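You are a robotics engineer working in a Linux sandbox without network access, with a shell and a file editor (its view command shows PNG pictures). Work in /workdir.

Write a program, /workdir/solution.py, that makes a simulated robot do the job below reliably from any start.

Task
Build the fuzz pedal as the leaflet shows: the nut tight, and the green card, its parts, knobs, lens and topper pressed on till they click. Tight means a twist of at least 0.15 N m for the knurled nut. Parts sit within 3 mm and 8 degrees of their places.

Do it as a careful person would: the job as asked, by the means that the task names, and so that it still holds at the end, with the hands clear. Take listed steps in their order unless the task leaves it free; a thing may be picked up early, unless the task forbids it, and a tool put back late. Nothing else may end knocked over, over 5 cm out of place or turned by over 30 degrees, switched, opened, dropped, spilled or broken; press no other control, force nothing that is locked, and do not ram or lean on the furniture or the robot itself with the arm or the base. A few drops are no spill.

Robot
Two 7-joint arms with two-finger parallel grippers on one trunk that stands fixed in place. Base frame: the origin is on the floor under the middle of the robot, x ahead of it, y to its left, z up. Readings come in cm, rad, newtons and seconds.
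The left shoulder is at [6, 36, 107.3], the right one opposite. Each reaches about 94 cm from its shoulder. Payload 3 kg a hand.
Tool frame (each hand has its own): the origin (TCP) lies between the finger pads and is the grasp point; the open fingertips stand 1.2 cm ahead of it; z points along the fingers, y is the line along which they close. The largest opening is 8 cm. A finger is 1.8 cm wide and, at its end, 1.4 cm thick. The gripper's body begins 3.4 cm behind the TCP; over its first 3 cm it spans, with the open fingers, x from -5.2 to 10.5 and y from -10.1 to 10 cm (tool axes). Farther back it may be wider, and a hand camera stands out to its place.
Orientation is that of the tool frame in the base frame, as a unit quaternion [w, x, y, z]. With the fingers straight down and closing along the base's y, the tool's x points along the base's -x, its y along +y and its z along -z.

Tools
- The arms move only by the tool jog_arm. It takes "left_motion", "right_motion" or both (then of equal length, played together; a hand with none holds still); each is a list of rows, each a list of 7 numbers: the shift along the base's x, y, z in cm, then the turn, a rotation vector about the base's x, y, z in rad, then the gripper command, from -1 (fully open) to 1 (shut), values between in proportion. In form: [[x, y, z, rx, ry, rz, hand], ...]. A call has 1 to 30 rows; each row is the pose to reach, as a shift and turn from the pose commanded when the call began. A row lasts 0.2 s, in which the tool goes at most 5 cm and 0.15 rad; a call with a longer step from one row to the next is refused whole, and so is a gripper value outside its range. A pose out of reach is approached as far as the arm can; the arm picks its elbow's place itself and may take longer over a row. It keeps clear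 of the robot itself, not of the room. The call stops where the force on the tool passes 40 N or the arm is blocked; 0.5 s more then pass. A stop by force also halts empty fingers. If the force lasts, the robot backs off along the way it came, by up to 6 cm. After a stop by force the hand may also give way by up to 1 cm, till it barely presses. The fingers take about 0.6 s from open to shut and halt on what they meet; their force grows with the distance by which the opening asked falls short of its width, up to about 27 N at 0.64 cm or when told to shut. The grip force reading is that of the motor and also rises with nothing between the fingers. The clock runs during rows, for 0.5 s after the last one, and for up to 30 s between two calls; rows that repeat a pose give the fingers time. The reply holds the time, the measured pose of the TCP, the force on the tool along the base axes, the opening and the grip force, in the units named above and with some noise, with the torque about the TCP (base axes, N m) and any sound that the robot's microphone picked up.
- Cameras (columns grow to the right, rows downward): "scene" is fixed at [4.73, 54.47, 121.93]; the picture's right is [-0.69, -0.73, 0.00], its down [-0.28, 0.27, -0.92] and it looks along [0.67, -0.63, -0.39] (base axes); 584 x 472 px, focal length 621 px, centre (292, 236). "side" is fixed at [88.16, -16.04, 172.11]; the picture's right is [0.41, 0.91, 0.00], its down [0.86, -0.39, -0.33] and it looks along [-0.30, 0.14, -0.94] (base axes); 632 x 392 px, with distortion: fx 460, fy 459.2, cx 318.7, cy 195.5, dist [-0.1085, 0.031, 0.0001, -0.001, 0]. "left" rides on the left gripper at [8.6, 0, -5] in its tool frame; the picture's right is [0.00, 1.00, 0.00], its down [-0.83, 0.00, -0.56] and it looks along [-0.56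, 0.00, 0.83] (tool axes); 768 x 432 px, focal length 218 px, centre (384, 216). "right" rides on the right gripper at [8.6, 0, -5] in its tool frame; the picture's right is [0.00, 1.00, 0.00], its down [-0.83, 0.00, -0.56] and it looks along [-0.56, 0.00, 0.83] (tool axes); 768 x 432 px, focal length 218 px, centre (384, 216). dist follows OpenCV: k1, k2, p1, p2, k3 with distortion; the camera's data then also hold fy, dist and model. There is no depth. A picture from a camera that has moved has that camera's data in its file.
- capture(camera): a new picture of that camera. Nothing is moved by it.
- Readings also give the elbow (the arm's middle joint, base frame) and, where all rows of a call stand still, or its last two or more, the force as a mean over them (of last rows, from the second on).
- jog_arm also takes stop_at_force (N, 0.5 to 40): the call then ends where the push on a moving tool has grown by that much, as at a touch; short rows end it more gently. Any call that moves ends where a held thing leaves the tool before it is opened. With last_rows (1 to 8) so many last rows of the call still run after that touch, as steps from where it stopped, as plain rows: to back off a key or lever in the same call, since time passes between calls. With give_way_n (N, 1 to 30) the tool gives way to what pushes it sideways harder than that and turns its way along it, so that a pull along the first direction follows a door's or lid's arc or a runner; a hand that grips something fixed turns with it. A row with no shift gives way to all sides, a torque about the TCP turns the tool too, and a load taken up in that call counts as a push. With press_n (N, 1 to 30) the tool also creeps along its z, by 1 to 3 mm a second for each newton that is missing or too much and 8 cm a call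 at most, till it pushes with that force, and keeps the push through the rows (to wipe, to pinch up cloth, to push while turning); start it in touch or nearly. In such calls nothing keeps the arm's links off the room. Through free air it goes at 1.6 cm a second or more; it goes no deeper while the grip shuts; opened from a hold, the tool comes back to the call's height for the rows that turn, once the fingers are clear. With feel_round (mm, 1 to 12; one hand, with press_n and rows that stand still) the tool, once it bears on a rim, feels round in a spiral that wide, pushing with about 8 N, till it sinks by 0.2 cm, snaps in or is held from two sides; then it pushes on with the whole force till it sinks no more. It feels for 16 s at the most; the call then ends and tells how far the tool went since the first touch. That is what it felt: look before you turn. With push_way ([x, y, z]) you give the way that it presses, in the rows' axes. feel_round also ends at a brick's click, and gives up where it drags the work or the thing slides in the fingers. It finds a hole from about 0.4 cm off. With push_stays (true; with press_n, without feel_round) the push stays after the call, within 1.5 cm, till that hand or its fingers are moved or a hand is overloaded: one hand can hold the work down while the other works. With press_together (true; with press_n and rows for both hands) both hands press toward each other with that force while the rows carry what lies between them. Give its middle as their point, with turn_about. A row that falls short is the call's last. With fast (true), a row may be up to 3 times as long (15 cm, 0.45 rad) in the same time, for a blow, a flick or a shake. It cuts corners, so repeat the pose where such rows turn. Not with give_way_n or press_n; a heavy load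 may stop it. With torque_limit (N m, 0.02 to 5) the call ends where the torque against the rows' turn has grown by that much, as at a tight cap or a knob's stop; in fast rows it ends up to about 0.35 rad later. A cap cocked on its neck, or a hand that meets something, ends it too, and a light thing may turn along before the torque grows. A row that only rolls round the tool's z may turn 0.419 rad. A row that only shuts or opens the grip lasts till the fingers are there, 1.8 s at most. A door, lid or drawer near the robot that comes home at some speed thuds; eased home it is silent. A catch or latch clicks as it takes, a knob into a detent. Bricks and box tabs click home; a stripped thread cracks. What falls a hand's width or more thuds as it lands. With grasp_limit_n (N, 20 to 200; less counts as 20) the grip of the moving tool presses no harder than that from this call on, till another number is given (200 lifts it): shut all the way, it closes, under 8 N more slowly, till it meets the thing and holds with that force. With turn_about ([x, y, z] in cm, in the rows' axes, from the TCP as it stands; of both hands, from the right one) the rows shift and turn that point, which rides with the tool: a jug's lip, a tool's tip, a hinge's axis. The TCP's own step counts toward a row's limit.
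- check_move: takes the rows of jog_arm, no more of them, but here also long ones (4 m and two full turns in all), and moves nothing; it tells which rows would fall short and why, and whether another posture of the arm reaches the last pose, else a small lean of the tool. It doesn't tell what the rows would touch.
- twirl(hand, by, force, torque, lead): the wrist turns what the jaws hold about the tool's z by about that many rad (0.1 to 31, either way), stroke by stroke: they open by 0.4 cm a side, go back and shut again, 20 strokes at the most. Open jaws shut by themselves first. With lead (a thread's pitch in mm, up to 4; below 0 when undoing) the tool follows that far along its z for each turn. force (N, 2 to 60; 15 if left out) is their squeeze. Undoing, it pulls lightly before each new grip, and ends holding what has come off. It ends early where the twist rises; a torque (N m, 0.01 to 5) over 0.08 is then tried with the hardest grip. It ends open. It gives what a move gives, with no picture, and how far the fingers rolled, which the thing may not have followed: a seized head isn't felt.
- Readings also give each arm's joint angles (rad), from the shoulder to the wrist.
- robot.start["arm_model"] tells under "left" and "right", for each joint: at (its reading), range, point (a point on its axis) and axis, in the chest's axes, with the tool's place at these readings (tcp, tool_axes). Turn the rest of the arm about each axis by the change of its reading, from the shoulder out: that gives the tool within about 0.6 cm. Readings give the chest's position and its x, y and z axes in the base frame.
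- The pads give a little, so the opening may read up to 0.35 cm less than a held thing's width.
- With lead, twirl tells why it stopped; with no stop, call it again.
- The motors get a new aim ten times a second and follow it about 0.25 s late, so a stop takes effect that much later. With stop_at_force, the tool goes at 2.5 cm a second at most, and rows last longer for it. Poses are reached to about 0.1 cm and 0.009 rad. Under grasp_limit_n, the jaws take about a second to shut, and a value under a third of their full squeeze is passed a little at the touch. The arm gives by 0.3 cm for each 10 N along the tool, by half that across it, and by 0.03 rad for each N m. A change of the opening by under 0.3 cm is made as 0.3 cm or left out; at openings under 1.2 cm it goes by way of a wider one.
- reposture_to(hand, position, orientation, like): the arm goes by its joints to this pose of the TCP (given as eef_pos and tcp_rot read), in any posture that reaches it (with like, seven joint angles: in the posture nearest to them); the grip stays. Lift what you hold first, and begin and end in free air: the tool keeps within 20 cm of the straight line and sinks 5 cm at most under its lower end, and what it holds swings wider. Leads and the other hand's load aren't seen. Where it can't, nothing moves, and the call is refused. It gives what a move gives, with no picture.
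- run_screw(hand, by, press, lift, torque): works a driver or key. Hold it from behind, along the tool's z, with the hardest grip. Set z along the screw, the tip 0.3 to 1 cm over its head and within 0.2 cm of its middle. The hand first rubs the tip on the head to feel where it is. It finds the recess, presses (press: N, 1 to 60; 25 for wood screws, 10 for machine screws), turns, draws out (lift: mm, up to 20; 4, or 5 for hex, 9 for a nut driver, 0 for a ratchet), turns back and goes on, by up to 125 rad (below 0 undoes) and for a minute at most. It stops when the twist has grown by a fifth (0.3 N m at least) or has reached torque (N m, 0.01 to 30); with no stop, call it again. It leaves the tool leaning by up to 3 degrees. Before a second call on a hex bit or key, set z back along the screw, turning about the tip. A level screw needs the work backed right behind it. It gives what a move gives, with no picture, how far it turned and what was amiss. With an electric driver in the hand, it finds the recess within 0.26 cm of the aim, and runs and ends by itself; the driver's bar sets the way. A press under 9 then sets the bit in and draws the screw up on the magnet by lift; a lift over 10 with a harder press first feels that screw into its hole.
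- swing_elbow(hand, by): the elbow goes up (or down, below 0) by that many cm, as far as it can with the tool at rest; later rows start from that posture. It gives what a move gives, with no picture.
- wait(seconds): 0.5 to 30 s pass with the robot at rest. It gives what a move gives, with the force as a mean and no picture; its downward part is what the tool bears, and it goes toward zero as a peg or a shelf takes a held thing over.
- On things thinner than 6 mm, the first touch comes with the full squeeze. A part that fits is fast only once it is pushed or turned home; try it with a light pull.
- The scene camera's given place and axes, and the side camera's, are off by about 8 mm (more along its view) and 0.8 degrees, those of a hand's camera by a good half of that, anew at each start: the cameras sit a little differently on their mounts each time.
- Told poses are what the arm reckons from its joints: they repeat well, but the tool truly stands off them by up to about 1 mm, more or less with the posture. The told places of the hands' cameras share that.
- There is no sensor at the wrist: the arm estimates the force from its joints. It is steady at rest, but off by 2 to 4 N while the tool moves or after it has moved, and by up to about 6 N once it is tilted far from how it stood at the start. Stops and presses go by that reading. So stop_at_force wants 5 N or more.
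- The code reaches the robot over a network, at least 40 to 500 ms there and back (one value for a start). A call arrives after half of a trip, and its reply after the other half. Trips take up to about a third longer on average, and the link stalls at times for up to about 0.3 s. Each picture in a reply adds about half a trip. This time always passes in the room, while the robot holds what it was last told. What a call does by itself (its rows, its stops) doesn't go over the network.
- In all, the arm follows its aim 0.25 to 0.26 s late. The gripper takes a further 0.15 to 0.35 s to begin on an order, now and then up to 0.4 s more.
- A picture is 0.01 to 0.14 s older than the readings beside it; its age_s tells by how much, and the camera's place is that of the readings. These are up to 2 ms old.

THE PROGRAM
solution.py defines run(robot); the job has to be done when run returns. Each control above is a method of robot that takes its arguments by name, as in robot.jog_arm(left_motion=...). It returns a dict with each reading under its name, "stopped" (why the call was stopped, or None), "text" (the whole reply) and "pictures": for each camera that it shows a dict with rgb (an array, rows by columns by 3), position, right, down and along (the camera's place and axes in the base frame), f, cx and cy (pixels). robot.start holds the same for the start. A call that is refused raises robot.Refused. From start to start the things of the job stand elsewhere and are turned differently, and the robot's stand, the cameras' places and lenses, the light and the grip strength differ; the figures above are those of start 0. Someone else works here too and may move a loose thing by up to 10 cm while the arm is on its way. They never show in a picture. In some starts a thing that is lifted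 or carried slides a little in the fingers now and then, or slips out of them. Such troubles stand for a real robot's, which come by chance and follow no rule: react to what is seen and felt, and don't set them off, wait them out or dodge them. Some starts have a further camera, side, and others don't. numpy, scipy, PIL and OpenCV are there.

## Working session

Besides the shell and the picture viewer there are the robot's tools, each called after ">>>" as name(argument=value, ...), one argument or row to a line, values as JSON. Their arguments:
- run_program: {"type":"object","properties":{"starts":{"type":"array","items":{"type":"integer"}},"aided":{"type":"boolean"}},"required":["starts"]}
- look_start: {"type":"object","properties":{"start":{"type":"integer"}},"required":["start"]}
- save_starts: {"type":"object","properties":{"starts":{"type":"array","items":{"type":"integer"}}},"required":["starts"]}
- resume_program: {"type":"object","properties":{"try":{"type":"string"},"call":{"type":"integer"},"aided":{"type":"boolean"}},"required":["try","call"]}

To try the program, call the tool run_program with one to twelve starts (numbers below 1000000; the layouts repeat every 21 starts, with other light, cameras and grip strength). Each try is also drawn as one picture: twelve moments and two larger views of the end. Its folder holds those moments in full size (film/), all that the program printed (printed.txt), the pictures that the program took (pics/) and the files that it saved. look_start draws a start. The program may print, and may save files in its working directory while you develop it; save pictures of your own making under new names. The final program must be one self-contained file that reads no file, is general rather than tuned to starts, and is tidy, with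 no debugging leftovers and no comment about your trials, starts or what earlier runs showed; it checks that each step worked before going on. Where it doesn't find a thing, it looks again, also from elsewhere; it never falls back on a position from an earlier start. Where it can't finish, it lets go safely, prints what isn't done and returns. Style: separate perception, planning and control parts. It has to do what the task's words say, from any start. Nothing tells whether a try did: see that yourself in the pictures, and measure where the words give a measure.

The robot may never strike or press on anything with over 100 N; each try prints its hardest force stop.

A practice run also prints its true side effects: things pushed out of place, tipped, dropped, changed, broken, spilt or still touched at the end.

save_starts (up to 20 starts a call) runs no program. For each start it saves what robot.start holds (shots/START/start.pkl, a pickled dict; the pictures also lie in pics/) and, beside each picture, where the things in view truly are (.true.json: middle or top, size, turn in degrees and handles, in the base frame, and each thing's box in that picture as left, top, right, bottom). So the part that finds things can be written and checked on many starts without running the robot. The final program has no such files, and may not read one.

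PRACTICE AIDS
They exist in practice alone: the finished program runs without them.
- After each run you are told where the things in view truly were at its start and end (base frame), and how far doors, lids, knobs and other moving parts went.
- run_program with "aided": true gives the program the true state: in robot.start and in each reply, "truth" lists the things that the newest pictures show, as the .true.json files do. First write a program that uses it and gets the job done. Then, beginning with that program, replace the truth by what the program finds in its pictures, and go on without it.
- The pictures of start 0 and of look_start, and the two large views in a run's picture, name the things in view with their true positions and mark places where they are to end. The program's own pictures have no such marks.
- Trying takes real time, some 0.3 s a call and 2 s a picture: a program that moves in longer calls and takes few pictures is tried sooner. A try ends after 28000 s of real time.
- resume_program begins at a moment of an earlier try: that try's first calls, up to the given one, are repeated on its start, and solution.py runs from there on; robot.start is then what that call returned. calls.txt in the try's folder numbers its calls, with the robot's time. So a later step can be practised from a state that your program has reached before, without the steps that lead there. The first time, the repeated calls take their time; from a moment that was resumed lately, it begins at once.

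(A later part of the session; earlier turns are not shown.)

```bash
cd /workdir && cat src/65_moves.py src/70_control.py
```

```text
PAD_HALF, PAD_FROM, PAD_TO, PAD_AIM = 0.87, -0.55, 1.15, 0.45
LEVEL_PITCHES = (0, -10, 10, -20, 20, -27, -32)
OFFSETS = (0, -0.1, 0.1, -0.2, 0.2, -0.35, 0.35, -0.5, 0.5, -0.75, 0.75)
STEEP_PITCHES = (-32, -25, -15, 35, 45, 51)


def closing_yaws(thing, square):
    """Yaws at which the hand may close on a part, each with the angle by which the pads miss its faces."""
    kind, rot = thing.kind, thing.pose.rot
    if kind.round and abs(rot[2, 2]) > 0.99:
        return [(wrap(kind.keyed * thing.pose.yaw + yaw), 0.0) for yaw in range(0, 360, 15)]
    normals = [rot[:, 2], unit(np.cross(rot[:, 2], Z))] if kind.round else list(rot.T)
    normals = [normal for normal in normals if abs(normal[2]) < 0.6]
    yaws = [heading(normal) + side for normal in normals for side in (-90, 90)]
    yaws += [] if square else range(-180, 180, 15)
    return [(wrap(yaw), min(90 - abs(angle_between(tool_axes(yaw)[:, 1], normal) - 90) for normal in normals)) for yaw in yaws]


class Grip:
    """A way to take a part; contacts holds, for each pad, the points of the part that it may meet."""

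    def __init__(self, thing, aim, width, opening, contacts, price):
        self.thing, self.aim, self.width, self.opening, self.contacts, self.price = thing, aim, width, opening, contacts, price
        self.release = max(width + 0.45, 1.3)
        tool = tool_pose(aim)
        self.held = tool.inverse() @ thing.pose
        self.depth = min(np.min([PAD_HALF - np.abs(x), PAD_TO - z, z - PAD_FROM], axis=0).max()
                         for x, _, z in (tool.local(points).T for points in contacts))
        off_middle = np.linalg.norm(self.held.pos - PAD_AIM * Z)
        self.cost = price + 4 * max(0, 0.6 - self.depth) + 0.6 * off_middle if self.depth > 0.12 else np.inf

    def higher(self, by):
        return Grip(self.thing, raised(self.aim, by), self.width, self.opening, self.contacts, self.price) if by > 0 else self

    def putting(self, middle, yaw, pitch):
        """The aim that brings the part's middle to a point."""
        return np.array([*(middle - tool_axes(yaw, pitch) @ self.held.pos), yaw, pitch])


class Move:
    """Taking a part and putting it on a seat, or else on the mat; outcome is where it should then be."""

    def __init__(self, cost, side, grip, pick, put, outcome, seat=None):
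        self.cost, self.side, self.grip, self.pick, self.put = cost, side, grip, pick, put
        self.outcome, self.seat = outcome, seat

    def resembles(self, other):
        return self.side == other.side and np.all(np.abs(self.pick - other.pick) < [0.6, 0.6, 0.25, 10, 6])


class Planner:
    """Finds the moves that bring a loose part on toward its seat."""

    EASY = 3.0

    def __init__(self, bench, thing, seat, side):
        self.room, self.pedal, self.thing, self.seat = Room(bench, thing), bench.pedal, thing, seat
        self.changes = {other: 0.0 if other == side else 0.4 for other in SHOULDERS}

    def moves(self):
        """The best first: on to the seat or a step toward upright, unless shifting the part first does better."""
        direct = self.onward(self.thing)[:20]
        best = direct[0].cost if direct else np.inf
        yield from (move for move in direct if move.cost < self.EASY)
        later = [(move.cost, move) for move in direct if move.cost >= self.EASY]
        for move in self.shifts():
            after = min((step.cost for step in self.onward(Thing(self.thing.kind, move.outcome))), default=np.inf)
            if after < min(best - 1, self.EASY):
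                yield move
            else:
                later.append((after + 1, move))
        yield from (move for _, move in sorted(later, key=lambda pair: pair[0]))

    def onward(self, thing):
        kind, rot = thing.kind, thing.pose.rot
        if degrees_apart(rot, levelled(kind, rot)) > 7:
            return []
        return self.fits(thing) if kind.uprightness(rot) > 0.9 else self.quarter_turns(thing)

    def grips(self, thing, pitches, offsets, square=True):
        """The grips for which there is room, with the pads shifted along the hand's heading by each of the offsets."""
        skin = thing.pose(thing.kind.skin)
        for yaw, missed in closing_yaws(thing, square):
            across, ahead = skin @ tool_axes(yaw)[:, 1], -tool_axes(yaw)[:, 0]
            width = np.ptp(across)
            contacts = skin[across > across.max() - 0.06], skin[across < across.min() + 0.06]
            for pitch, offset in product(pitches, offsets) if width < 7 else ():
                aim = np.array([*(thing.pose.pos + offset * ahead - PAD_AIM * tool_axes(yaw, pitch)[:, 2]), yaw, pitch])
                options, lowest = [], thing.kind.radius + 1.0
                for opening, narrow in ((min(width + 1.1, 8), 0), (max(width + 0.6, 1.3), 0.4)):
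                    for floor, price in zip(self.room.floors(aim, width, opening), Room.PRICES):
                        if (lift := max(0, floor - aim[2])) < lowest - 0.04:
                            options.append(Grip(thing, raised(aim, lift), width, opening, contacts, price + narrow + missed / 20))
                            lowest = lift
                    if lowest == 0 or options and options[0].cost < 0.8:
                        break
                if options and (grip := min(options, key=lambda grip: grip.cost)).cost < np.inf:
                    yield grip

    def arms(self, aim):
        return [(side, wound, cost + change) for side, change in self.changes.items() for wound, cost in windings(side, aim)]

    def fits(self, thing):
        """Moves that put an upright part on its seat. The hand leans only where that pays."""
        offsets, moves = (0, -0.3, 0.3) if thing.kind.round else OFFSETS, []
        for pitch in LEVEL_PITCHES:
            lean, best = 0.06 * abs(pitch), min((move.cost for move in moves), default=np.inf)
            for grip in self.grips(thing, [pitch], offsets) if lean < best + 0.5 else ():
                if grip.cost + lean < best + 0.5 and self.arms(grip.aim):
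                    moves += self.seatings(grip, lean)
                    best = min((move.cost for move in moves), default=np.inf)
        return sorted(moves, key=lambda move: move.cost)

    def seatings(self, grip, cost):
        thing, (yaw, pitch) = grip.thing, grip.aim[3:]
        target = self.pedal @ self.seat.pose(self.seat.release)
        if thing.kind.round and not thing.kind.keyed:
            yaws = target.yaw + np.arange(0, 360, 15)
        else:
            yaws = yaw - thing.pose.yaw + target.yaw + np.array([0] if thing.kind.keyed else [0, 180])
        for put_yaw in yaws:
            put = grip.putting(target.pos, put_yaw, pitch)
            lifts = np.maximum(self.room.floors(put, grip.width, grip.release) - put[2], 0)
            price, lift = min((grip.higher(lift).cost + price, lift) for lift, price in zip(lifts, Room.PRICES))
            final, outcome = grip.higher(lift), Pose(target.pos, spin(put_yaw - yaw) @ thing.pose.rot)
            for side, pick, effort in self.arms(final.aim) if price < np.inf else ():
                for end, more in windings(side, raised(put, lift)):
                    yield Move(cost + price + effort + more + 0.002 * abs(end[3] - pick[3]), side, final, pick, end, outcome, self.seat)

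    def quarter_turns(self, thing):
        """Moves that tip a part by a quarter turn toward upright and leave it on the mat."""
        kind, rot, options = thing.kind, levelled(thing.kind, thing.pose.rot), []
        for grip in self.grips(thing, STEEP_PITCHES, np.arange(-10, 11) * 0.1):
            yaw, pitch = grip.aim[3:]
            after = spin(90 if pitch < 0 else -90, tool_axes(yaw)[:, 1]) @ rot
            if kind.uprightness(after) > kind.uprightness(rot) + 0.5:
                options += [(grip, other, after) for other in STEEP_PITCHES if other * pitch < 0]
        return sorted(self.set_downs(thing, options, 3), key=lambda move: move.cost)

    def shifts(self):
        """Moves that leave the part level on a free piece of the mat."""
        thing, options = self.thing, []
        after = levelled(thing.kind, thing.pose.rot)
        lean = Rotation.from_matrix(after @ thing.pose.rot.T).as_rotvec(degrees=True)
        for grip in self.grips(thing, LEVEL_PITCHES, OFFSETS, square=False):
            grip.cost += 0.02 * abs(grip.aim[4])
            options.append((grip, float(np.clip(round(grip.aim[4] + lean @ tool_axes(grip.aim[3])[:, 1]), -32, 51)), after))
        return self.set_downs(thing, options, 10)

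    def set_downs(self, thing, options, choices):
        """Moves on to the mat, from options that each hold a grip, the pitch at the release and the part's turn after it."""
        kind, ranked, tried = thing.kind, [], set()
        for grip, pitch, after in options:
            tool = tool_axes(grip.aim[3], pitch)
            rot = tool @ grip.held.rot
            height, resting = (-(kind.skin @ r[2]).min() for r in (rot, after))
            hand_low = -(np.vstack([FINGER_SKIN, BODY_SKIN]) @ tool[2]).min()
            drop = max(0, hand_low + Room.GAP - height + (tool @ grip.held.pos)[2])
            tipping = np.degrees(np.arctan2(np.ptp(kind.skin @ after.T @ spin(grip.aim[3])[:, 0]) / 2, resting))
            unsteady = degrees_apart(rot, after) / tipping
            if drop < 0.3 and unsteady < 0.6:
                ranked += [(grip.cost + 3 * drop + 2 * unsteady + effort, side, pick, grip, pitch, after, height + drop, resting)
                           for side, pick, effort in self.arms(grip.aim)]
        for cost, side, pick, grip, pitch, after, height, resting in sorted(ranked, key=lambda option: option[0]):
            if (key := (side, round(pick[3]), pick[4] < 0)) in tried or len(tried) > 5:
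                continue
            tried.add(key)
            for more, spot, put in islice(self.spots(side, grip, pick[3], pitch, height), max(2, choices // len(tried))):
                yield Move(cost + more, side, grip, pick, put, Pose(spot + resting * Z, spin(put[3] - pick[3]) @ after))

    def spots(self, side, grip, yaw, pitch, height):
        """Bare spots on the mat where the hand can let go of a part, the roomiest and nearest first."""
        room, thing = self.room, grip.thing
        spots = room.mat([(x, y, 0) for x in np.arange(-7.5, 7, 1.5) for y in np.arange(-30, 31, 1.5)])
        spare = room.others.at(spots, room.elbow_room) - thing.kind.radius
        costs = (0.3 * np.maximum(3.2 - spare, 0) + 0.01 * np.linalg.norm(spots - thing.pose.pos, axis=1)
                 + 0.01 * np.linalg.norm(spots - self.pedal([-6, 0, 0]), axis=1))
        options = [(cost + 0.002 * abs(by), spot, by) for cost, spot in zip(costs[spare > 0.3], spots[spare > 0.3])
                   for by in range(-180, 181, 30)]
        offered = [(thing.pose.pos, 0)] if pitch == grip.aim[4] == 0 else []
        for cost, spot, by in sorted(options, key=lambda option: option[0]):
            put = grip.putting(spot + (height + 0.01) * Z, yaw + by, pitch)
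            if any(by == other and np.linalg.norm(spot - place) < 5 for place, other in offered):
                continue
            if (effort := strain(side, put)) < 0.8 and room.price(put, grip.width, grip.release + 0.4) == 0:
                offered.append((spot, by))
                yield cost + effort, spot, put


def plan_looks(bench, target, kind, earlier, hand, height=10.5):
    """Arms and aims from which a hand camera sees a point well, and from a new side; the best first."""
    room, options = Room(bench), []
    for yaw, pitch, back in product(range(-180, 180, 30), (25, 5, -15), (2.0, 5.0, 8.0)):
        rot = tool_axes(yaw, pitch)
        aim = np.array([*(target + back * tool_axes(yaw)[:, 0] + height * Z - rot @ CAMERA_MOUNT.pos), yaw, pitch])
        aim[2] = max(aim[2], room.floors(aim, 8)[0] + 1.0, MAT_Z + 4.0)
        eye = tool_pose(aim)(CAMERA_MOUNT.pos)
        ray = target - eye
        if 5 < angle_between(ray, rot[:, 2]) < 46 and ray @ rot[:, 0] < 0:
            hidden = any(shape.hides(pose.local(eye), pose.local([target + 0.5 * Z]))[0] for shape, pose in bench.large_solids(kind))
            cost = 0.2 * np.linalg.norm(ray) + 0.012 * angle_between(ray, -Z) + 2 * hidden
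            cost += sum(2.5 * np.exp(-(angle_between(ray, target - view.eye.pos) / 35) ** 2) for view in earlier)
            options += [(cost + effort + (0.002 * abs(wound[3] - hand.aim[3]) if side == hand.side else 0.7), side, wound)
                        for side in SHOULDERS for wound, effort in windings(side, aim)]
    return room, [option[1:] for option in sorted(options, key=lambda option: option[0])]


def plan_presses(bench, thing, seat, hand):
    """Arms and aims at which the fingertips bear on a seated part, once it is home, and on nothing else."""
    room, options = Room(bench, thing), []
    spot, opening = thing.kind.press
    top = (bench.pedal @ seat.pose(seat.home))(spot)
    for yaw, shift in product(range(0, 360, 180 if opening else 30), grid(0 if opening else 0.6, 0.15)):
        aim = np.array([*(top + bench.pedal.rot @ shift + FINGERTIP * Z), bench.pedal.yaw + yaw, 0])
        cost = room.price(aim, opening) + 1.5 * np.linalg.norm(shift)
        options += [(cost + effort + (0.002 * abs(wound[3] - hand.aim[3]) if side == hand.side else 0.5), side, wound)
                    for side in SHOULDERS for wound, effort in windings(side, aim) if cost < np.inf]
    return [option[1:] for option in sorted(options, key=lambda option: option[0])]
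# ---------------------------------------------------------------------------
# Control
# ---------------------------------------------------------------------------

class Mishap(Exception):
    """A move did not go as planned; the step can be tried again."""


class Unfinished(Exception):
    """The job cannot go on."""


class Hand:
    """One arm, steered by aims. It keeps track of the pose last commanded, since all rows count from that."""

    def __init__(self, robot, side):
        self.robot, self.side, self.camera = robot, side, Camera()
        self.opening, self.heard, self.loaded = 8.0, "", False
        self.read(robot.start)
        self.stay(0.0)

    def read(self, reply):
        w, x, y, z = reply[f"{self.side}_tcp_rot"]
        self.measured = Pose(reply[f"{self.side}_eef_pos"], Rotation.from_quat([x, y, z, w]).as_matrix())
        self.width = reply[f"{self.side}_width"]
        self.heard += str(reply.get("heard") or "")
        self.loaded &= self.opening == 0 and self.width > 0.2 and "left the tool" not in str(reply.get("stopped"))
        return reply

    def stay(self, about_yaw):
        """Takes the hand to be commanded to where it stands."""
        self.commanded, rot = self.measured, self.measured.rot
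        yaw = about_yaw + wrap(heading(rot[:, 1]) - 90 - about_yaw)
        self.aim = np.array([*self.measured.pos, yaw, np.degrees(np.arcsin(rot[2, 0]))])

    def rows(self, aims):
        rows, last = [], np.zeros(3)
        for aim in aims:
            short = Rotation.from_matrix(tool_axes(*aim[3:]) @ self.commanded.rot.T).as_rotvec()
            long = short * (1 - 2 * np.pi / max(np.linalg.norm(short), 1e-9))
            last = long if short.any() and np.linalg.norm(long - last) < np.linalg.norm(short - last) else short
            rows.append([*(aim[:3] - self.commanded.pos).tolist(), *last.tolist(), 1 - float(self.opening) / 4])
        return {f"{self.side}_motion": rows}

    def reaches(self, way):
        return "fall short" not in self.robot.check_move(**self.rows(steps_along([self.aim, *way], 100, 45)[:30]))["text"]

    def follow(self, aims, **options):
        """Runs through some aims, a row each. Returns why the arm was stopped, if it was."""
        for first in range(0, len(aims), 22):
            part = aims[first:first + 22]
            reply = self.read(self.robot.jog_arm(**self.rows(part), **options))
            stopped = reply["stopped"]
            if "out of reach" in reply["text"] and np.linalg.norm(self.measured.pos - part[-1][:3]) > 0.25:
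                stopped = stopped or "the arm fell short"
            if stopped:
                nearest = min(part, key=lambda aim: degrees_apart(tool_axes(*aim[3:]), self.measured.rot))
                self.stay(nearest[3])
                return stopped
            self.aim, self.commanded = np.array(part[-1]), tool_pose(part[-1])
        return None

    def travel(self, way, pace=4.2):
        """Goes through free air, coming to rest at each corner of the way."""
        aims = [aim for a, b in zip([self.aim, *way], way) for aim in steps_along([a, b], pace, 7.5) + [b]]
        if stopped := self.follow(aims + aims[-1:]):
            raise Mishap(stopped)
        if np.linalg.norm(self.measured.pos - self.commanded.pos) > 0.12:
            self.commanded = Pose(self.measured.pos, self.commanded.rot)
        if degrees_apart(self.measured.rot, self.commanded.rot) > 0.8:
            self.commanded = Pose(self.commanded.pos, self.measured.rot)

    def creep(self, aim, pace, force):
        """Goes straight to an aim in short rows, unless a push grows to a force first. Returns whether one did."""
        sent, rot = self.commanded, tool_axes(*aim[3:])
        stopped = self.follow(steps_along([self.aim, aim], pace, 1.0) + [aim], stop_at_force=force)
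        if stopped and "as was asked" in stopped and degrees_apart(sent.rot, rot) < 0.1:
            self.aim = np.array([*aim[:2], self.measured.pos[2], *aim[3:]])
            self.commanded = tool_pose(self.aim)
        return bool(stopped)

    def hold_still(self, rows, **options):
        motion = [[0.0] * 6 + [1 - float(self.opening) / 4]] * rows
        return self.read(self.robot.jog_arm(**{f"{self.side}_motion": motion}, **options))

    def open_to(self, opening):
        self.opening = opening
        self.hold_still(3)

    def feel_round(self, reach):
        """Presses a held part down lightly, feeling round for its way in."""
        self.hold_still(6, press_n=8, feel_round=reach, push_way=[0, 0, -1])
        self.stay(self.aim[3])

    def twirl(self, by, torque):
        """Turns a nut down its thread. Returns whether the twist has risen to the torque."""
        reply = self.read(self.robot.twirl(hand=self.side, by=by, torque=torque, lead=1.0))
        self.stay(self.aim[3])
        self.opening = self.width
        return "rose to the torque" in str(reply["stopped"])

    def look(self):
        view = View(self.robot.capture(camera=self.side)["pictures"][self.side], self.camera, self.width)
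        self.commanded = Pose((self.commanded.pos + view.hand.pos) / 2, self.commanded.rot)
        return view
```

```bash
cd /workdir && cat src/80_job.py
```

```text
# ---------------------------------------------------------------------------
# The job
# ---------------------------------------------------------------------------

OVERVIEW = {"left": np.array([50.0, 18, 104, 0, 0]), "right": np.array([50.0, -22, 104, 0, 0])}
PARKING = {"left": np.array([42.0, 52, 102, 0, 0]), "right": np.array([42.0, -52, 102, 0, 0])}
SURVEY_ROWS = {"left": (38, 26, 14), "right": (-3, -16, -29)}
SURE, LIKELY = 0.3, 0.18
HOVER = 3.5
NUT_TORQUE = 0.25


class Job:
    """Works through the seats with one arm over the bench at a time."""

    def __init__(self, robot):
        self.hands = {side: Hand(robot, side) for side in SHOULDERS}
        self.hand, self.bench, self.under_way = self.hands["left"], None, None

    # Getting about

    def park(self, hand):
        goal = PARKING[hand.side]
        if np.abs(hand.aim - goal).max() > 1:
            way = Room(self.bench).route(hand.aim, goal, hand.opening) if self.bench and hand.aim[2] < 100 else [goal]
            hand.travel(way)

    def use(self, side):
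        if self.hand.side != side:
            self.park(self.hand)
            self.hand = self.hands[side]
        return self.hand

    def go(self, room, options, opening):
        """Takes a hand to the first of some aims, each given with its arm, that it can reach."""
        for side, aim in options[:15]:
            hand = self.use(side)
            way = room.route(hand.aim, aim, max(opening, hand.opening))
            if hand.reaches(way):
                if opening != hand.opening and hand.aim[2] < way[0][2] - 0.5:
                    hand.travel(way[:1])
                hand.opening = opening
                hand.travel(way)
                return aim
        raise Mishap("no arm reaches there")

    # Looking

    def sweep(self, side, yaw=0, pitch=20, height=17):
        """Pictures of one arm's half of the bench."""
        views, room = [], Room(self.bench)
        for x, opening, rows in ((-8, 8.0, SURVEY_ROWS[side]), (3, 3.0, SURVEY_ROWS[side][::-1])):
            for y in rows:
                eye, options = self.bench.mat([x, y, height]), []
                for back in range(0, 20, 2):
                    aim = np.array([*(eye - tool_axes(yaw, pitch) @ CAMERA_MOUNT.pos - back * X), yaw, pitch])
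                    if strain(side, aim) < 0.9 and room.floors(aim, opening)[0] < aim[2] - 0.5:
                        options.append((side, aim))
                if options:
                    self.go(room, options, opening)
                    views.append(self.hand.look())
        return views

    def survey(self):
        """Finds the mat, learns how the hand cameras sit, and takes stock of the kit."""
        views = {}
        for side, hand in self.hands.items():
            hand.travel([OVERVIEW[side]])
        for side, hand in self.hands.items():
            views[side] = [hand.look()]
            balance_colours(hand.camera, views[side])
        mat, score = find_mat(views["left"] + views["right"])
        if score < 0.1:
            raise Unfinished("the mat is not in sight")
        self.park(self.hands["right"])
        self.bench = bench = Bench(mat)
        bench.loose = [Thing(KINDS["cover"], mat @ Pose([0, y, 4])) for y in (10, 19)]  # keeps the hands high for now
        close = {side: self.sweep(side) for side in SHOULDERS}
        bench.loose = []
        for side, hand in self.hands.items():
            calibrate_mount(hand.camera, views[side] + close[side])
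            balance_colours(hand.camera, views[side] + close[side])
        both = [view.renewed() for view in close["left"] + close["right"]]
        bench.mat = bench.pedal = fit(MAT, mat, both, (1, 1, 0, 0, 0, 2), (12, 8, 5, 3, 2))[0]
        bench.locate_pedal(both)
        bench.take_stock(both, [KINDS["card"], KINDS["cover"]])
        for side, hand in self.hands.items():
            refine_mount(hand.camera, [view.renewed() for view in views[side] + close[side]], bench.solids())
        both = [view.renewed() for view in both]
        bench.locate_pedal(both)
        bench.take_stock(both, KINDS.values())

    def look_at(self, target, kind, earlier=(), height=10.5):
        self.go(*plan_looks(self.bench, target, kind, earlier, self.hand, height), 8.0)
        return self.hand.look()

    def inspect(self, thing, seat):
        """Looks at a part from close by, from more sides while in doubt. Returns whether it is there."""
        at_pedal = np.linalg.norm(self.bench.pedal.local(thing.pose.pos)[:2]) < 8
        thing.views = []
        for count in (1, 2, 3):
            thing.views.append(self.look_at(thing.pose.pos, thing.kind, thing.views))
            if at_pedal and count == 1:
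                continue
            seen = self.bench.recognise(thing, thing.views, seat)
            if seen.score > SURE or count > 1 and seen.score < 0:
                break
        if seen.score > LIKELY:
            thing.pose = seen.pose
        thing.score = seen.score
        if at_pedal:
            self.bench.locate_pedal(thing.views, 0.15)
        return seen.score > LIKELY

    def searches(self, kind, lost):
        """Sets of views in which to seek a part: round where it was lost, then of the whole bench from more sides."""
        sides = sorted(SHOULDERS, key=lambda side: side != self.hand.side)
        if lost:
            yield lost.views
            yield lost.views + [self.look_at(lost.pose.pos, kind, lost.views, 17)]
        for yaw, pitch, height in ((0, 20, 17), (50, 15, 13), (-50, 15, 13)):
            for side in sides:
                yield self.sweep(side, yaw, pitch, height)

    def find(self, seat, thing):
        """A loose part for a seat, freshly seen: the given one if it is still there."""
        kind, bench, refuted = seat.kind, self.bench, []

        def nearest():
            return min((t for t in bench.loose if t.kind is kind), default=None,
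                       key=lambda t: np.linalg.norm(t.pose.pos - bench.pedal.pos) - 40 * min(t.score, SURE))

        thing = thing if thing in bench.loose else nearest()
        if thing and self.inspect(thing, seat):
            return thing
        if thing:
            bench.loose.remove(thing)
            refuted.append(thing)
        for stage, views in enumerate(self.searches(kind, thing)):
            for _ in range(3):
                bench.take_stock(views, [kind], 0.15 if thing and stage < 2 else 0.0, refuted)
                other = nearest()
                if not other or thing and stage == 0 and bench.missing(kind):
                    break
                if self.inspect(other, seat):
                    return other
                bench.loose.remove(other)
                refuted.append(other)
        raise Unfinished(f"no {kind.name} is to be found")

    # Handling

    def approach(self, thing, seat):
        """Plans a move, brings the hand over the part and corrects the move by a last look."""
        for _ in range(3):
            planner = Planner(self.bench, thing, seat, self.hand.side)
            untried = (move for move in planner.moves() if not any(move.resembles(old) for old in thing.failures))
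            move = next((move for move in islice(untried, 40) if self.can_make(move, planner.room)), None)
            if not move:
                thing.failures.clear()
                raise Mishap(f"the {thing.kind.name} cannot be taken where it lies")
            self.go(Room(self.bench), [(move.side, raised(move.pick, HOVER + thing.kind.half))], move.grip.opening)
            view = self.hand.look()
            thing.views = thing.views[-2:] + [view]
            seen = self.bench.recognise(thing, thing.views, seat)
            if score_pose(thing.kind, seen.pose, [view]) < min(0.05, thing.score - 0.3):
                raise Mishap(f"the {thing.kind.name} is no longer there")
            change, thing.pose = seen.pose @ thing.pose.inverse(), seen.pose
            corrected = np.array([*change(move.pick[:3])[:2], move.pick[2], move.pick[3] + change.yaw, move.pick[4]])
            if np.linalg.norm(change(move.pick[:3]) - move.pick[:3]) < 0.2 and degrees_apart(change.rot, np.eye(3)) < 10:
                move.pick = corrected
                return move, planner
        raise Mishap(f"the pictures of the {thing.kind.name} disagree")

    def can_make(self, move, room):
        hand, over = self.use(move.side), raised(move.pick, HOVER)
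        return hand.reaches(room.route(hand.aim, over, 8)[1:] + [move.pick, over, raised(move.put, HOVER), move.put])

    def advance(self, thing, seat):
        """Makes one move with a part: on to its seat, or to where and how it is easier to take."""
        move, planner = self.approach(thing, seat)
        hand, grip, kind = self.hand, move.grip, thing.kind
        thing.failures.append(move)
        hand.travel([raised(move.pick, hand.aim[2] - move.pick[2])])
        if hand.creep(move.pick, 0.25, 8) and hand.aim[2] > move.pick[2] + 0.15:
            raise Mishap(f"the fingers met something beside the {kind.name}")
        hand.open_to(0.0)
        hand.loaded = True
        if not (grip.width - 0.35 if move.seat else min(kind.size) / 2) < hand.width < grip.width + 0.3:
            hand.open_to(grip.opening)
            raise Mishap(f"the fingers missed the {kind.name}")
        hand.heard, thing.sank, thing.clicked, self.under_way = "", False, False, move
        self.carry(grip, planner.room, raised(move.put, 1.5 + (seat.entry - seat.release if move.seat else 0)))
        if move.seat:
            self.insert(move, planner)
        else:
            self.set_down(grip, move.put)
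            thing.pose = move.outcome
        thing.failures.remove(move)

    def carry(self, grip, room, aim):
        hand, thing = self.hand, grip.thing
        try:
            hand.travel(room.route(hand.aim, aim, grip.width, grip.held(thing.kind.skin)), 3.0)
            if not hand.loaded:
                raise Mishap(f"the {thing.kind.name} slipped out")
        finally:
            thing.pose = hand.measured @ grip.held

    def set_down(self, grip, aim):
        self.hand.creep(aim, 0.15, 9)
        self.let_go(grip, grip.release + 0.4)

    def let_go(self, grip, opening):
        hand = self.hand
        grip.thing.pose = hand.measured @ grip.held
        hand.open_to(min(max(opening, hand.width + 0.5), 8))
        hand.travel([raised(hand.aim, 1.0 + 2 * grip.thing.kind.half)], 1.0)

    def insert(self, move, planner):
        """Lowers the held part on to its seat, feeling for the way in where it does not sink at once."""
        hand, grip, seat, thing = self.hand, move.grip, move.seat, move.grip.thing
        view = hand.look()
        held, score = measure_load(thing.kind, grip.held, view)
        thing.pose = view.hand @ held
        self.bench.locate_pedal([view], 0.1)
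        target = self.bench.pedal @ seat.pose(seat.release)
        put = grip.putting(target.pos, move.put[3] + target.yaw - planner.pedal.yaw, move.put[4])
        hand.travel([raised(put, seat.entry - seat.release + 0.4)], 0.6)
        hand.creep(raised(put, -0.5), 0.12, 7)
        before, slack = np.inf, seat.slack
        while hand.loaded and slack < (proud := hand.measured.pos[2] - put[2]) < before - 0.1:
            hand.feel_round(seat.feel)
            before, slack = proud, max(slack, 0.25)
        if not hand.loaded or hand.measured.pos[2] - put[2] > slack:
            raise Mishap(f"the {thing.kind.name} did not sink on to its seat")
        self.let_go(grip, grip.release)
        thing.sank, thing.clicked = True, "snap" in hand.heard

    def press(self, thing, seat):
        """Pushes a seated part home with the fingertips. Returns whether it clicked."""
        options = [(side, raised(aim, 0.7)) for side, aim in plan_presses(self.bench, thing, seat, self.hand)]
        over = self.go(Room(self.bench), options, thing.kind.press[1])
        hand = self.hand
        hand.heard = ""
        for force in (20, 27, 33):
            hand.creep(raised(over, -2.8), 0.07, force)
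            proud = hand.measured.pos[2] - (over[2] - 0.7)
            if "snap" in hand.heard or force > 20 and proud < 0.12:
                break
        hand.travel([raised(over, 2.5)], 1.0)
        if "snap" not in hand.heard and thing.kind.blank and proud < 0.17:  # it went down without a catch: its top is below
            thing.pose = Pose(thing.pose.pos, thing.pose.rot @ spin(180, X))
        return "snap" in hand.heard

    def tighten(self, thing, seat):
        """Runs the nut down its thread until it is tight."""
        for _ in range(10):
            middle = self.bench.pedal([*seat.place, seat.home + 0.5 + FINGERTIP])
            options = [(cost + 0.5 * (side != self.hand.side), side, aim) for side in SHOULDERS for yaw in (45, 225)
                       for aim, cost in windings(side, np.array([*middle, self.bench.pedal.yaw + yaw, 0]))
                       if strain(side, aim - [0, 0, 0, 90, 0]) < np.inf]
            options = [(side, raised(aim, 1.5)) for _, side, aim in sorted(options, key=lambda option: option[0])]
            over = self.go(Room(self.bench), options, thing.kind.size[0] + 0.8)
            if self.hand.creep(raised(over, -1.5), 0.2, 8):
                raise Mishap("the fingers met something beside the nut")
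            tight = self.hand.twirl(2 * np.pi, NUT_TORQUE)
            self.hand.travel([raised(self.hand.aim, 2.0)], 1.0)
            if tight:
                return True
        return False

    def install(self, seat):
        """Brings a part to its seat and makes it fast, looking at it before and after each move."""
        bench, thing, doubted = self.bench, None, False
        for _ in range(24):
            try:
                thing = self.find(seat, thing)
                if doubted or not seat.holds(bench.pedal.inverse() @ thing.pose):
                    doubted = False
                    self.advance(thing, seat)
                elif seat.home is None or thing.clicked or (self.tighten if seat.kind.name == "nut" else self.press)(thing, seat):
                    bench.loose.remove(thing)
                    bench.fitted.append(Thing(seat.kind, seat.pose(seat.home or seat.rest)))
                    return
                else:
                    doubted = True
            except Mishap as mishap:
                print(f"Trying again: {mishap}.")
                self.recover()
        raise Unfinished(f"the {seat.kind.name} would not go on")

    def recover(self):
        """Puts whatever the hand holds back where it was taken, and lifts the hand clear."""
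        hand, move = self.hand, self.under_way
        if hand.loaded:
            try:
                self.carry(move.grip, Room(self.bench, move.grip.thing), raised(move.pick, 1.5))
                self.set_down(move.grip, move.pick)
            except Mishap:
                if hand.loaded:
                    self.set_down(move.grip, raised(hand.aim, TABLE_Z - hand.aim[2]))
        hand.follow(steps_along([hand.aim, raised(hand.aim, 4.0)], 1.0, 5))


def run(robot):
    job, done = Job(robot), 0
    try:
        job.survey()
        for seat in SEATS:
            job.install(seat)
            done += 1
        print("The pedal is built.")
    except (Unfinished, Mishap, robot.Refused) as problem:
        print(f"Stopped: {problem}. Not done: {', '.join(seat.kind.name for seat in SEATS[done:])}.")
        job.recover()
    with suppress(Mishap):
        job.park(job.hand)
```

```bash
cd /workdir && cat dev/trace.py dev/build.py dev/src.py dev/ed.py; ls runs/023_start6 | head -30; sed -n 425,440p runs/023_start6/calls.txt | cut -c1-200; du -sh runs; df -h /workdir | tail -1
```

```text
import time as _time, pickle as _pickle, traceback as _tb
_S=dict(t=0,truth={},job=None,n=0,views=[])
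_print=print
def _log(*a):
    with open('trace.txt','a') as f: _print(f"[{_S['n']}]",*a,file=f)
def print(*a):
    _log(*[_short(str(x)) for x in a])
    if not str(a[0]).startswith('Trying'): _print(*a,flush=True)
def _m(p): b=_S['job'].bench; return '('+','.join(f'{v:.2f}' for v in (b.pedal.local(p[:3]) if b else p[:3]))+')'
def _aim(a): return _m(a)+f'y{a[3]:.0f}p{a[4]:.0f}'
def _th(t): return f'{t.kind.name} {_m(t.pose.pos)} yaw{t.pose.yaw:.0f} t{t.pose.tilt:.0f} s{t.score:.2f}'
def _true(kind,pos):
    T=[t for t in _S['truth'] if kind.name.split()[-1] in t['name']]
    if not T: return ''
    t=min(T,key=lambda t:np.linalg.norm(np.array(t['centre'])[:2]-pos[:2]))
    return f" TRUE d{(np.array(t['centre'])-pos).round(1).tolist()} y{wrap(t['yaw']+90):.0f} t{t['tilt']}"
import re as _re
def _short(s):
    s=_re.sub(r'stopped in row \d+ \(\w+ hand\): ','',s).split('; the commanded')[0]
    return {'the force on the tool changed by as much as was asked':'touch','it sank and bears again, or is held from two sides':'sank/held'}.get(s,s[:90])
class _Robot:
    def __init__(s,r): s._r=r; s.start=r.start; s.Refused=r.Refused
    def __getattr__(s,name):
        f=getattr(s._r,name)
        def call(**k):
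            r=f(**k); _S['n']+=1; _S['t']=r.get('time',_S['t'])
            if name=='capture' and r.get('truth') is not None: _S['truth']=r['truth']
            side=k.get('hand') or ('left' if 'left_motion' in k else 'right')
            if name=='jog_arm': _S['q']=r.get(side+'_joint angles',r.get(side+'_joint_angles',[0]))
            if name=='check_move':
                if 'fall short' in r['text']: _log('   short',r['text'].split('(',1)[1][:70])
            elif name!='capture' and (r.get('stopped') or r.get('heard') or 'feel_round' in k or 'out of reach' in r['text'] or name=='twirl'):
                x=[l for l in r['text'].split('\n') if 'since the first' in l or 'rolled' in l or 'out of reach' in l]
                _log('   ',name[:3],'feel' if 'feel_round' in k else k.get('stop_at_force',''),_m(np.array(r[side+'_eef_pos'])),'F',np.round(r[side+'_wrist_force']).tolist(),f"w{r[side+'_width']}",r.get('heard') or '',
                     _short(str(r.get('stopped'))),[l.split(':')[-1] for l in x] or '', f"Tz{r[side+'_torque'][2]}" if name=='twirl' else '', np.round(_S['q'],1).tolist() if 'blocked' in str(r.get('stopped')) or '40 N' in str(r.get('stopped')) else '')
            return r
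        return call
def _wrap(owner,name,after=None,before=None):
    f=owner[name] if isinstance(owner,dict) else getattr(owner,name)
    def g(*a,**k):
        if before: before(*a,**k)
        r=f(*a,**k)
        if after: after(r,*a,**k)
        return r
    owner.__setitem__(name,g) if isinstance(owner,dict) else setattr(owner,name,g)
def _save(job,tag):
    b=job.bench; P=lambda p:(p.pos,p.rot); L=lambda ts:[(t.kind.name,P(t.pose),t.score) for t in ts]
    _pickle.dump(dict(mat=P(b.mat),pedal=P(b.pedal),loose=L(b.loose),fitted=L(b.fitted),side=job.hand.side,n=_S['n'],
        hands={s:(P(h.camera.mount),h.camera.gain,h.aim,P(h.commanded),h.opening) for s,h in job.hands.items()}),open(f'state_{tag}.pkl','wb'))
def _restore(job,f):
    d=_pickle.load(open(f,'rb')); b=job.bench=Bench(Pose(*d['mat'])); b.pedal=Pose(*d['pedal'])
    b.loose,b.fitted=([Thing(KINDS[n],Pose(*p),s) for n,p,s in d[k]] for k in('loose','fitted')); job.hand=job.hands[d['side']]
    for s,(m,g,a,c,o) in d['hands'].items():
        h=job.hands[s]; h.camera.mount,h.camera.gain,h.aim,h.commanded,h.opening=Pose(*m),g,a,Pose(*c),o
def _looked(v,h): _S['views'].append((_S['n'],h.side,v.opening)); v.n=_S['n']; _pickle.dump(_S['views'],open('views.pkl','wb'))
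_wrap(Hand,'look',_looked)
_wrap(Job,'__init__',lambda r,j,*a:_S.update(job=j))
_wrap(Job,'survey',lambda r,j:_log('mat',j.bench.mat.pos.round(2),f'{j.bench.mat.yaw:.2f}','pedal',j.bench.pedal.pos.round(2),f'{j.bench.pedal.yaw:.2f}','missing',[k.name for k in KINDS.values() if j.bench.missing(k)],'low',[_th(t) for t in j.bench.loose if t.score<.25]))
_wrap(Job,'install',before=lambda j,s:(_log('=====',len(j.bench.fitted),s.kind.name,f'cpu{_time.process_time():.0f}',j.hand.side[0],np.round(_S['q'],1).tolist()),_save(j,len(j.bench.fitted))))
_wrap(Job,'inspect',lambda r,j,t,s:_log(' see' if r else ' NOT',_th(t),f'v{len(t.views)}',_true(t.kind,t.pose.pos)))
_wrap(Job,'sweep',before=lambda j,*a:_log(' sweep',*a))
def _appr(r,j,t,s):
    m=r[0]; g=m.grip; _log(' FIT' if m.seat else ' MAT',m.side[0],f'c{m.cost:.1f} d{g.depth:.2f} p{g.price:.1f} w{g.width:.2f}',_aim(m.pick),'>',_aim(m.put),_true(t.kind,t.pose.pos))
_wrap(Job,'approach',_appr)
def _load(r,kind,held,view):
    h,s=r; _log(f'  load d{(h.pos-held.pos).round(2).tolist()} r{Rotation.from_matrix(h.rot@held.rot.T).as_rotvec(degrees=True).round(1).tolist()} s{s:.2f} w{view.opening}',_true(kind,(view.hand@held).pos))
_wrap(globals(),'measure_load',_load)
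_wrap(Job,'let_go',before=lambda j,g,o:_log('  let go',_m((j.hand.measured@g.held).pos-g.thing.kind.half*Z)))
_run=run
def run(robot):
    try: _run(_Robot(robot))
    except Exception: _log(_tb.format_exc()[-1500:])
    _log('END',f'cpu{_time.process_time():.0f} t{_S["t"]:.0f}')
import glob,sys,re
parts=[open(f).read().strip('\n') for f in sorted(glob.glob('/workdir/src/*.py'))]
s='\n\n\n'.join(parts)+'\n'
if len(sys.argv)>1: s+='\n'+''.join(open('/workdir/dev/%s.py'%n).read() for n in sys.argv[1:])
open('/workdir/solution.py','w').write(s); compile(s,'solution.py','exec'); print(s.count('\n'),'lines')
import glob,pickle,sys,time
for _f in sorted(glob.glob('/workdir/src/*.py')): exec(compile(open(_f).read(),_f,'exec'))
np.set_printoptions(suppress=True,precision=3,linewidth=170)
RUNS=sorted(glob.glob('/workdir/runs/01[78]*/log.pkl'))
def draw(view,items,centre,half=60,k=4,gamma=0.8):
    u,v=view.project(np.array(centre,float)); u,v=int(u)-half,int(v)-half
    a=cv2.copyMakeBorder(view.raw,400,400,400,400,cv2.BORDER_CONSTANT); u=int(np.clip(u,-400,768+400-2*half)); v=int(np.clip(v,-400,432+400-2*half))
    a=a[v+400:v+400+2*half,u+400:u+400+2*half,::-1]
    a=cv2.resize((255*(a/255.)**gamma).astype(np.uint8),None,fx=k,fy=k,interpolation=cv2.INTER_CUBIC)
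    for shape,pose,*col in items:
        p,_=visible_samples(shape,pose,view)
        for q in (view.project(p)-[u,v]+.5)*k-.5: cv2.circle(a,tuple((q*16).astype(int).tolist()),18,col[0] if col else (255,0,255),-1,cv2.LINE_AA,4)
    return a[::-1,::-1].copy()
def sheet(ims,cols,out='/workdir/tmp/a.png'):
    ims=list(ims)
    while len(ims)%cols: ims.append(ims[0]*0)
    cv2.imwrite(out,np.vstack([np.hstack(ims[i:i+cols]) for i in range(0,len(ims),cols)]))
def label(a,t,y=14): cv2.putText(a,t,(3,y),0,0.45,(0,0,0),3); cv2.putText(a,t,(3,y),0,0.45,(0,255,255),1); return a
def load(f):
    MT=pickle.load(open('/workdir/tmp/mounts.pkl','rb'))
    log,T,m=pickle.load(open(f,'rb')); C={}
    for s in ('left','right'): C[s]=Camera(); C[s].mount=Pose(*MT[f,s])
    V=[View(p,C[p['side']],p['width']) for p in log]
    for v,p in zip(V,log): v.tag,v.side,v.at=p['tag'],p['side'],p['at']
    for s in C: balance_colours(C[s],[v for v in V if v.side==s and v.tag in('over','survey')])
    return V,T,m
def ortho(view,c,z,hx,hy,ppc=40,gamma=0.7,ticks=True):
    xs=c[0]+hx-(np.arange(int(2*hx*ppc))+.5)/ppc; ys=c[1]+hy-(np.arange(int(2*hy*ppc))+.5)/ppc
    P=np.stack(np.broadcast_arrays(xs[:,None],ys[None,:],np.float64(z)),-1)
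    a=cv2.remap(view.raw,*view.project(P).astype(np.float32).transpose(2,0,1),cv2.INTER_CUBIC)[...,::-1]
    a=np.ascontiguousarray((255*(a/255.)**gamma).astype(np.uint8))
    if ticks:
        for i in range(-int(hx),int(hx)+1):
            for j in range(-int(hy),int(hy)+1):
                cv2.circle(a,(int((hy-j)*ppc),int((hx-i)*ppc)),2 if i==j==0 else 1,(255,0,255),-1)
    return a
def pic(path,camera=None,opening=8):
    import json
    p=json.load(open(path[:-4]+'.json')); p['rgb']=cv2.imread(path)[...,::-1].copy()
    return View(p,camera or Camera(),opening)
def run_views(run):
    """call number -> View, of a traced run"""
    run=glob.glob(f'/workdir/runs/{run}*')[0]
    vs=pickle.load(open(run+'/views.pkl','rb')); st=sorted(glob.glob(run+'/state_*.pkl'),key=lambda f:int(f.split('_')[-1][:-4]))
    d=pickle.load(open(st[0],'rb')); C={}
    for s,(m,g,*_) in d['hands'].items(): C[s]=Camera(); C[s].mount=Pose(*m); C[s].gain=g
    fs=sorted([f for f in glob.glob(run+'/pics/*.png') if f.endswith(('left.png','right.png')) and not f.split('/')[-1].startswith('000')],key=lambda f:int(f.split('/')[-1].split('_')[0]))
    class L(dict):
        def __missing__(s,n):
            i=[v[0] for v in vs].index(n); s[n]=pic(fs[i],C[vs[i][1]],vs[i][2]); s[n].n=n; return s[n]
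    V=L(); V.list=[v[0] for v in vs]; V.files=fs; V.run=run; return V
def run_bench(run,k):
    run=glob.glob(f'/workdir/runs/{run}*')[0]; d=pickle.load(open(f'{run}/state_{k}.pkl','rb')); b=Bench(Pose(*d['mat'])); b.pedal=Pose(*d['pedal'])
    b.loose,b.fitted=([Thing(KINDS[n],Pose(*p),s) for n,p,s in d[k]] for k in('loose','fitted')); return b
def sub(f,a,b):
    f=f if '/' in f else __import__('glob').glob(f'/workdir/src/{f}*')[0]
    s=open(f).read(); assert s.count(a)==1,(f,a[:80],s.count(a)); open(f,'w').write(s.replace(a,b))
def between(f,a,b,new):
    f=f if '/' in f else __import__('glob').glob(f'/workdir/src/{f}*')[0]
    s=open(f).read(); i=s.index(a); j=s.index(b,i) if b else len(s); open(f,'w').write(s[:i]+new+s[j:])
calls.txt
film
film.png
pics
printed.txt
solution.py
state_0.pkl
state_1.pkl
state_10.pkl
state_11.pkl
state_2.pkl
state_3.pkl
state_4.pkl
state_5.pkl
state_6.pkl
state_7.pkl
state_8.pkl
state_9.pkl
trace.txt
views.pkl
425 927.1 s jog_arm
426 929.7 s jog_arm
427 930.3 s capture
428 931.1 s check_move
429 935.1 s jog_arm
430 935.6 s capture
431 936.5 s check_move
432 939.0 s jog_arm
433 941.8 s jog_arm
434 962.1 s twirl
435 963.9 s jog_arm
436 964.5 s check_move
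437 970.3 s jog_arm
438 972.1 s jog_arm
439 972.7 s check_move
440 973.2 s check_move
2.4G	runs
/dev/vda        252G  4.0G   78G   5% /
```

```bash
cd /workdir && for s in 11 9 13; do echo == $s; grep -n -m2 twirl runs/023_start$s/calls.txt; grep -A32 '===== 11' runs/023_start$s/trace.txt | cut -c1-200 | grep -v ' see' | head -22; done; cat dev/probe_posture.py | head -30
```

```text
== 11
410:410 951.2 s twirl
415:415 988.3 s twirl
[381] ===== 11 nut cpu63 l [0.6, 0.4, 0.2, 2.1, 0.3, 0.6, -1.6]
[390]  FIT r c0.7 d0.51 p0.0 w2.57 (8.05,-31.09,1.32)y30p0 > (-4.20,-0.00,6.32)y30p0  TRUE d[0.1, -0.1, 0.1] y91 t0
[395]   load d[-0.06, 0.01, -0.09] r[0.1, -1.3, 0.0] s0.87 w2.5  TRUE d[-0.0, -0.0, 0.3] y91 t0
[397]     jog 7 (-4.24,-0.05,6.17) F [0.0, 0.0, -0.0] w2.5  touch   
[397]   let go (-4.25,-0.05,4.75)
[410]     twi  (-4.22,0.03,6.08) F [0.0, 1.0, -0.0] w3.89  None [' 6.283'] Tz0.07 
[415]     twi  (-4.22,0.05,5.92) F [-0.0, -0.0, -1.0] w3.89  None [' 6.283'] Tz0.01 
[420]     twi  (-4.22,0.06,5.91) F [-1.0, 0.0, -1.0] w3.89  None [' 6.283'] Tz0.08 
[425]     twi  (-4.20,0.07,5.98) F [0.0, 0.0, -1.0] w3.85  None [' 6.283'] Tz0.0 
[430]     twi  (-4.21,0.03,5.86) F [0.0, -0.0, 0.0] w3.85  None [' 6.283'] Tz0.07 
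[435]     twi  (-4.21,0.07,6.04) F [1.0, -0.0, -0.0] w3.85  None [' 6.283'] Tz-0.15 
[440]     twi  (-4.29,0.06,5.91) F [1.0, 1.0, -0.0] w3.83  the twist at the wrist rose to the torque asked for [' 3.648'] Tz-0.03 
[441] ===== 12 knob cpu65 r [0.1, 0.5, 0.5, 2.2, -0.4, 0.6, -2.2]
[449]  FIT r c0.2 d0.81 p0.0 w1.84 (-0.06,-14.95,1.32)y107p0 > (4.60,-1.40,5.70)y105p0  TRUE d[0.1, -0.0, 0.1] y0 t0
[454]   load d[-0.13, 0.0, -0.12] r[-0.0, -1.5, 0.2] s0.40 w1.78  TRUE d[0.1, -0.0, 0.3] y-1 t0
[456]   let go (4.68,-1.42,4.12)
[468]     jog 20 (4.69,-1.42,6.86) F [-1.0, -1.0, 0.0] w0.0 snap touch   
[469] ===== 13 knob cpu67 r [0.6, 0.5, 0.0, 2.0, 0.0, 0.7, 0.5]
[477]  MAT r c0.4 d0.81 p0.0 w1.84 (10.05,-24.05,1.32)y-1p0 > (4.66,-16.25,1.41)y-4p0  TRUE d[0.1, -0.1, -0.0] y-166 t0
[482]   let go (4.63,-16.28,0.09)
[493]  FIT r c0.9 d0.75 p0.0 w1.86 (4.78,-16.59,1.32)y-78p0 > (4.60,1.70,5.62)y90p0  TRUE d[0.1, 0.0, -0.0] y-169 t0
[497]     jog  (4.78,-13.53,7.98) F [0.0, 1.0, -1.0] w0.0  the held thing left the tool   
== 9
444:444 922.9 s twirl
449:449 959.8 s twirl
[417] ===== 11 nut cpu79 r [0.4, 0.5, 0.0, 1.9, 0.2, 0.9, -2.3]
[425]  FIT r c0.3 d0.60 p0.0 w2.57 (2.68,-27.58,1.32)y29p0 > (-4.20,0.00,6.23)y30p0  TRUE d[-0.0, -0.0, 0.0] y-141 t0
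[430]   load d[-0.02, 0.0, -0.07] r[0.1, -1.3, 0.0] s0.85 w2.46  TRUE d[-0.0, -0.0, -0.0] y-140 t0
[432]     jog 7 (-4.16,-0.03,6.17) F [-0.0, 1.0, 1.0] w2.46  touch   
[432]   let go (-4.16,-0.03,4.84)
[444]     twi  (-4.24,-0.00,5.95) F [-1.0, 1.0, -0.0] w3.93  None [' 6.283'] Tz0.22 
[449]     twi  (-4.19,-0.04,5.93) F [-0.0, -1.0, -2.0] w3.91  None [' 6.283'] Tz0.16 
[454]     twi  (-4.29,-0.06,6.10) F [-0.0, 0.0, 1.0] w3.89  None [' 6.283'] Tz0.28 
[459]     twi  (-4.15,-0.03,5.94) F [-1.0, 1.0, -2.0] w3.86  None [' 6.283'] Tz0.17 
[464]     twi  (-4.25,-0.09,5.90) F [-1.0, 2.0, -1.0] w3.86  None [' 6.283'] Tz0.21 
[469]     twi  (-4.22,-0.05,5.92) F [-1.0, 0.0, -0.0] w3.84  the twist at the wrist rose to the torque asked for [' 5.777'] Tz0.01 
[470] ===== 12 knob cpu81 r [0.3, 0.5, 0.2, 2.0, -0.2, 0.6, -0.6]
[478]  FIT r c0.3 d0.76 p0.0 w1.84 (-10.39,-10.50,1.32)y15p0 > (4.60,-1.40,5.61)y105p0  TRUE d[-0.0, -0.0, -0.0] y-89 t0
[483]   load d[-0.06, 0.0, -0.08] r[-0.1, -2.6, 0.4] s0.38 w1.79  TRUE d[-0.0, -0.1, 0.1] y1 t0
[485]     jog 7 (4.61,-1.39,6.17) F [-1.0, 1.0, -1.0] w1.79  touch   
[486]     jog feel (4.57,-1.60,5.61) F [0.0, 3.0, -0.0] w1.79  sank/held [' [-0.05, -0.22, 0.12]']  
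[486]   let go (4.58,-1.60,4.30)
[498]     jog 20 (4.69,-1.40,7.00) F [-2.0, 1.0, 1.0] w0.0  touch   
[499]     jog 27 (4.69,-1.39,6.88) F [-11.0, -2.0, 24.0] w0.0 snap None   
[500]     jog 27 (4.86,-1.48,6.92) F [-4.0, -2.0, 3.0] w0.07  the force on the tool passed its limit at 41 N (the readings are from after the stop)   
[501] ===== 13 knob cpu83 r [0.5, 0.7, -0.1, 1.7, 0.1, 0.8, 0.9]
[509]  FIT r c0.1 d0.76 p0.0 w1.84 (0.04,-15.00,1.32)y62p0 > (4.60,1.40,5.61)y60p0  TRUE d[0.0, 0.0, -0.0] y0 t0
== 13
503:503 924.1 s twirl
508:508 958.0 s twirl
[475] ===== 11 nut cpu83 r [2.5, -1.5, -1.7, 1.7, -1.2, 1.4, -1.1]
[483]  FIT r c0.3 d0.64 p0.0 w2.58 (3.61,-32.05,1.32)y29p0 > (-4.20,0.00,6.19)y30p0  TRUE d[0.0, 0.0, -0.0] y-94 t0
[488]   load d[0.02, -0.01, -0.1] r[0.0, -1.8, 0.0] s0.77 w2.52  TRUE d[0.0, -0.1, 0.1] y-93 t0
[490]     jog 7 (-4.14,-0.00,6.13) F [-1.0, -0.0, 0.0] w2.52  touch   
[490]   let go (-4.14,-0.00,4.84)
[503]     twi  (-4.16,-0.01,5.98) F [0.0, -3.0, 0.0] w3.89  None [' 6.283'] Tz0.07 
[508]     twi  (-4.19,-0.04,5.95) F [-1.0, -2.0, -1.0] w3.89  None [' 6.283'] Tz0.07 
[513]     twi  (-4.18,0.01,5.89) F [1.0, -1.0, -1.0] w3.89  None [' 6.283'] Tz0.09 
[518]     twi  (-4.16,0.04,5.92) F [1.0, -1.0, -2.0] w3.86  None [' 6.283'] Tz0.06 
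[523]     twi  (-4.17,-0.02,5.94) F [0.0, -2.0, -0.0] w3.86  None [' 6.283'] Tz-0.03 
[528]     twi  (-4.14,0.02,5.92) F [0.0, -2.0, 0.0] w3.86  None [' 6.283'] Tz0.25 
[533]     twi  (-4.16,0.01,5.83) F [2.0, -1.0, -1.0] w3.8  None [' 6.283'] Tz0.07 
[538]     twi  (-4.17,-0.00,5.95) F [0.0, 1.0, -1.0] w3.89  None [' 6.283'] Tz0.06 
[543]     twi  (-4.13,-0.12,5.97) F [1.0, -2.0, -1.0] w3.94  the twist at the wrist rose to the torque asked for [' 3.019'] Tz0.06 
[544] ===== 12 knob cpu85 r [2.6, -1.2, -1.9, 1.7, -1.2, 1.2, -0.8]
[555] Trying again: the knob is no longer there.
[566] Trying again: the knob is no longer there.
[574]    short row 4: joint 1, 7 at its end (1 is at the shoulder); short by 0.1 cm a
[583]  MAT r c2.6 d0.55 p0.0 w1.86 (-11.46,-24.79,0.74)y-2p35 > (-0.93,-14.90,1.59)y-1p-25  TRUE d[-0.0, 0.0, -0.1] y-2 t90
[588]   let go (-0.09,-14.89,0.62)
[601]  MAT r c0.9 d0.75 p0.0 w1.86 (-0.62,-15.22,1.60)y90p-32 > (-1.67,-15.60,1.56)y90p51  TRUE d[0.1, -0.1, -0.0] y11 t180
[606]   let go (-1.65,-16.45,0.29)
def run(robot):
    job=Job(robot); job.park(job.hands['left']); h=job.hands['right']; h.travel([OVERVIEW['right']]); rng=np.random.default_rng(1); out=open('probe.txt','w')
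    last={}
    rd=h.read
    def read(r): last.update(r); return rd(r)
    h.read=read
    def show(tag): print(tag,h.aim.round().astype(int).tolist(),np.round(last['right_joint angles'],1).tolist(),np.round(last['right_elbow']).astype(int).tolist(),file=out,flush=True)
    for by in (0.5,2.0,6.28):
        try:
            r=h.read(robot.twirl(hand='right',by=by,lead=1.0,torque=.25)); h.stay(0); show(f'twirl {by} {r["stopped"]} {[l for l in r["text"].splitlines() if "roll" in l]}')
        except robot.Refused as e: print('refused',e,file=out)
    h.opening=8; aims=[]
    while len(aims)<22:
        a=np.array([rng.uniform(44,66),rng.uniform(-42,15),rng.uniform(86,89),rng.uniform(-130,200),rng.choice([0,0,25,-15,-32,51])])
        if strain('right',a)<.9: aims.append(a)
    for fix in (0,1):
        for a in aims:
            try: h.travel([a])
            except Mishap as m: print('mishap',str(m)[:60],file=out)
            show('go')
            if fix and abs(last['right_joint angles'][2])>.5:
                r=h.read(robot.swing_elbow(hand='right',by=30)); show('   up'+str(r['stopped'] or ''))
        h.travel([OVERVIEW['right']]); show('over'); h.read(robot.swing_elbow(hand='right',by=30)); show('   up')
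        try:
            r=h.read(robot.reposture_to(hand='right',position=OVERVIEW['right'][:3].tolist(),orientation=[0,0,1,0],like=[0.3,-0.2,0,2.2,0,1.1,0.3])); h.stay(0); show('repost')
        except robot.Refused as e: print('refused',e,file=out)
```

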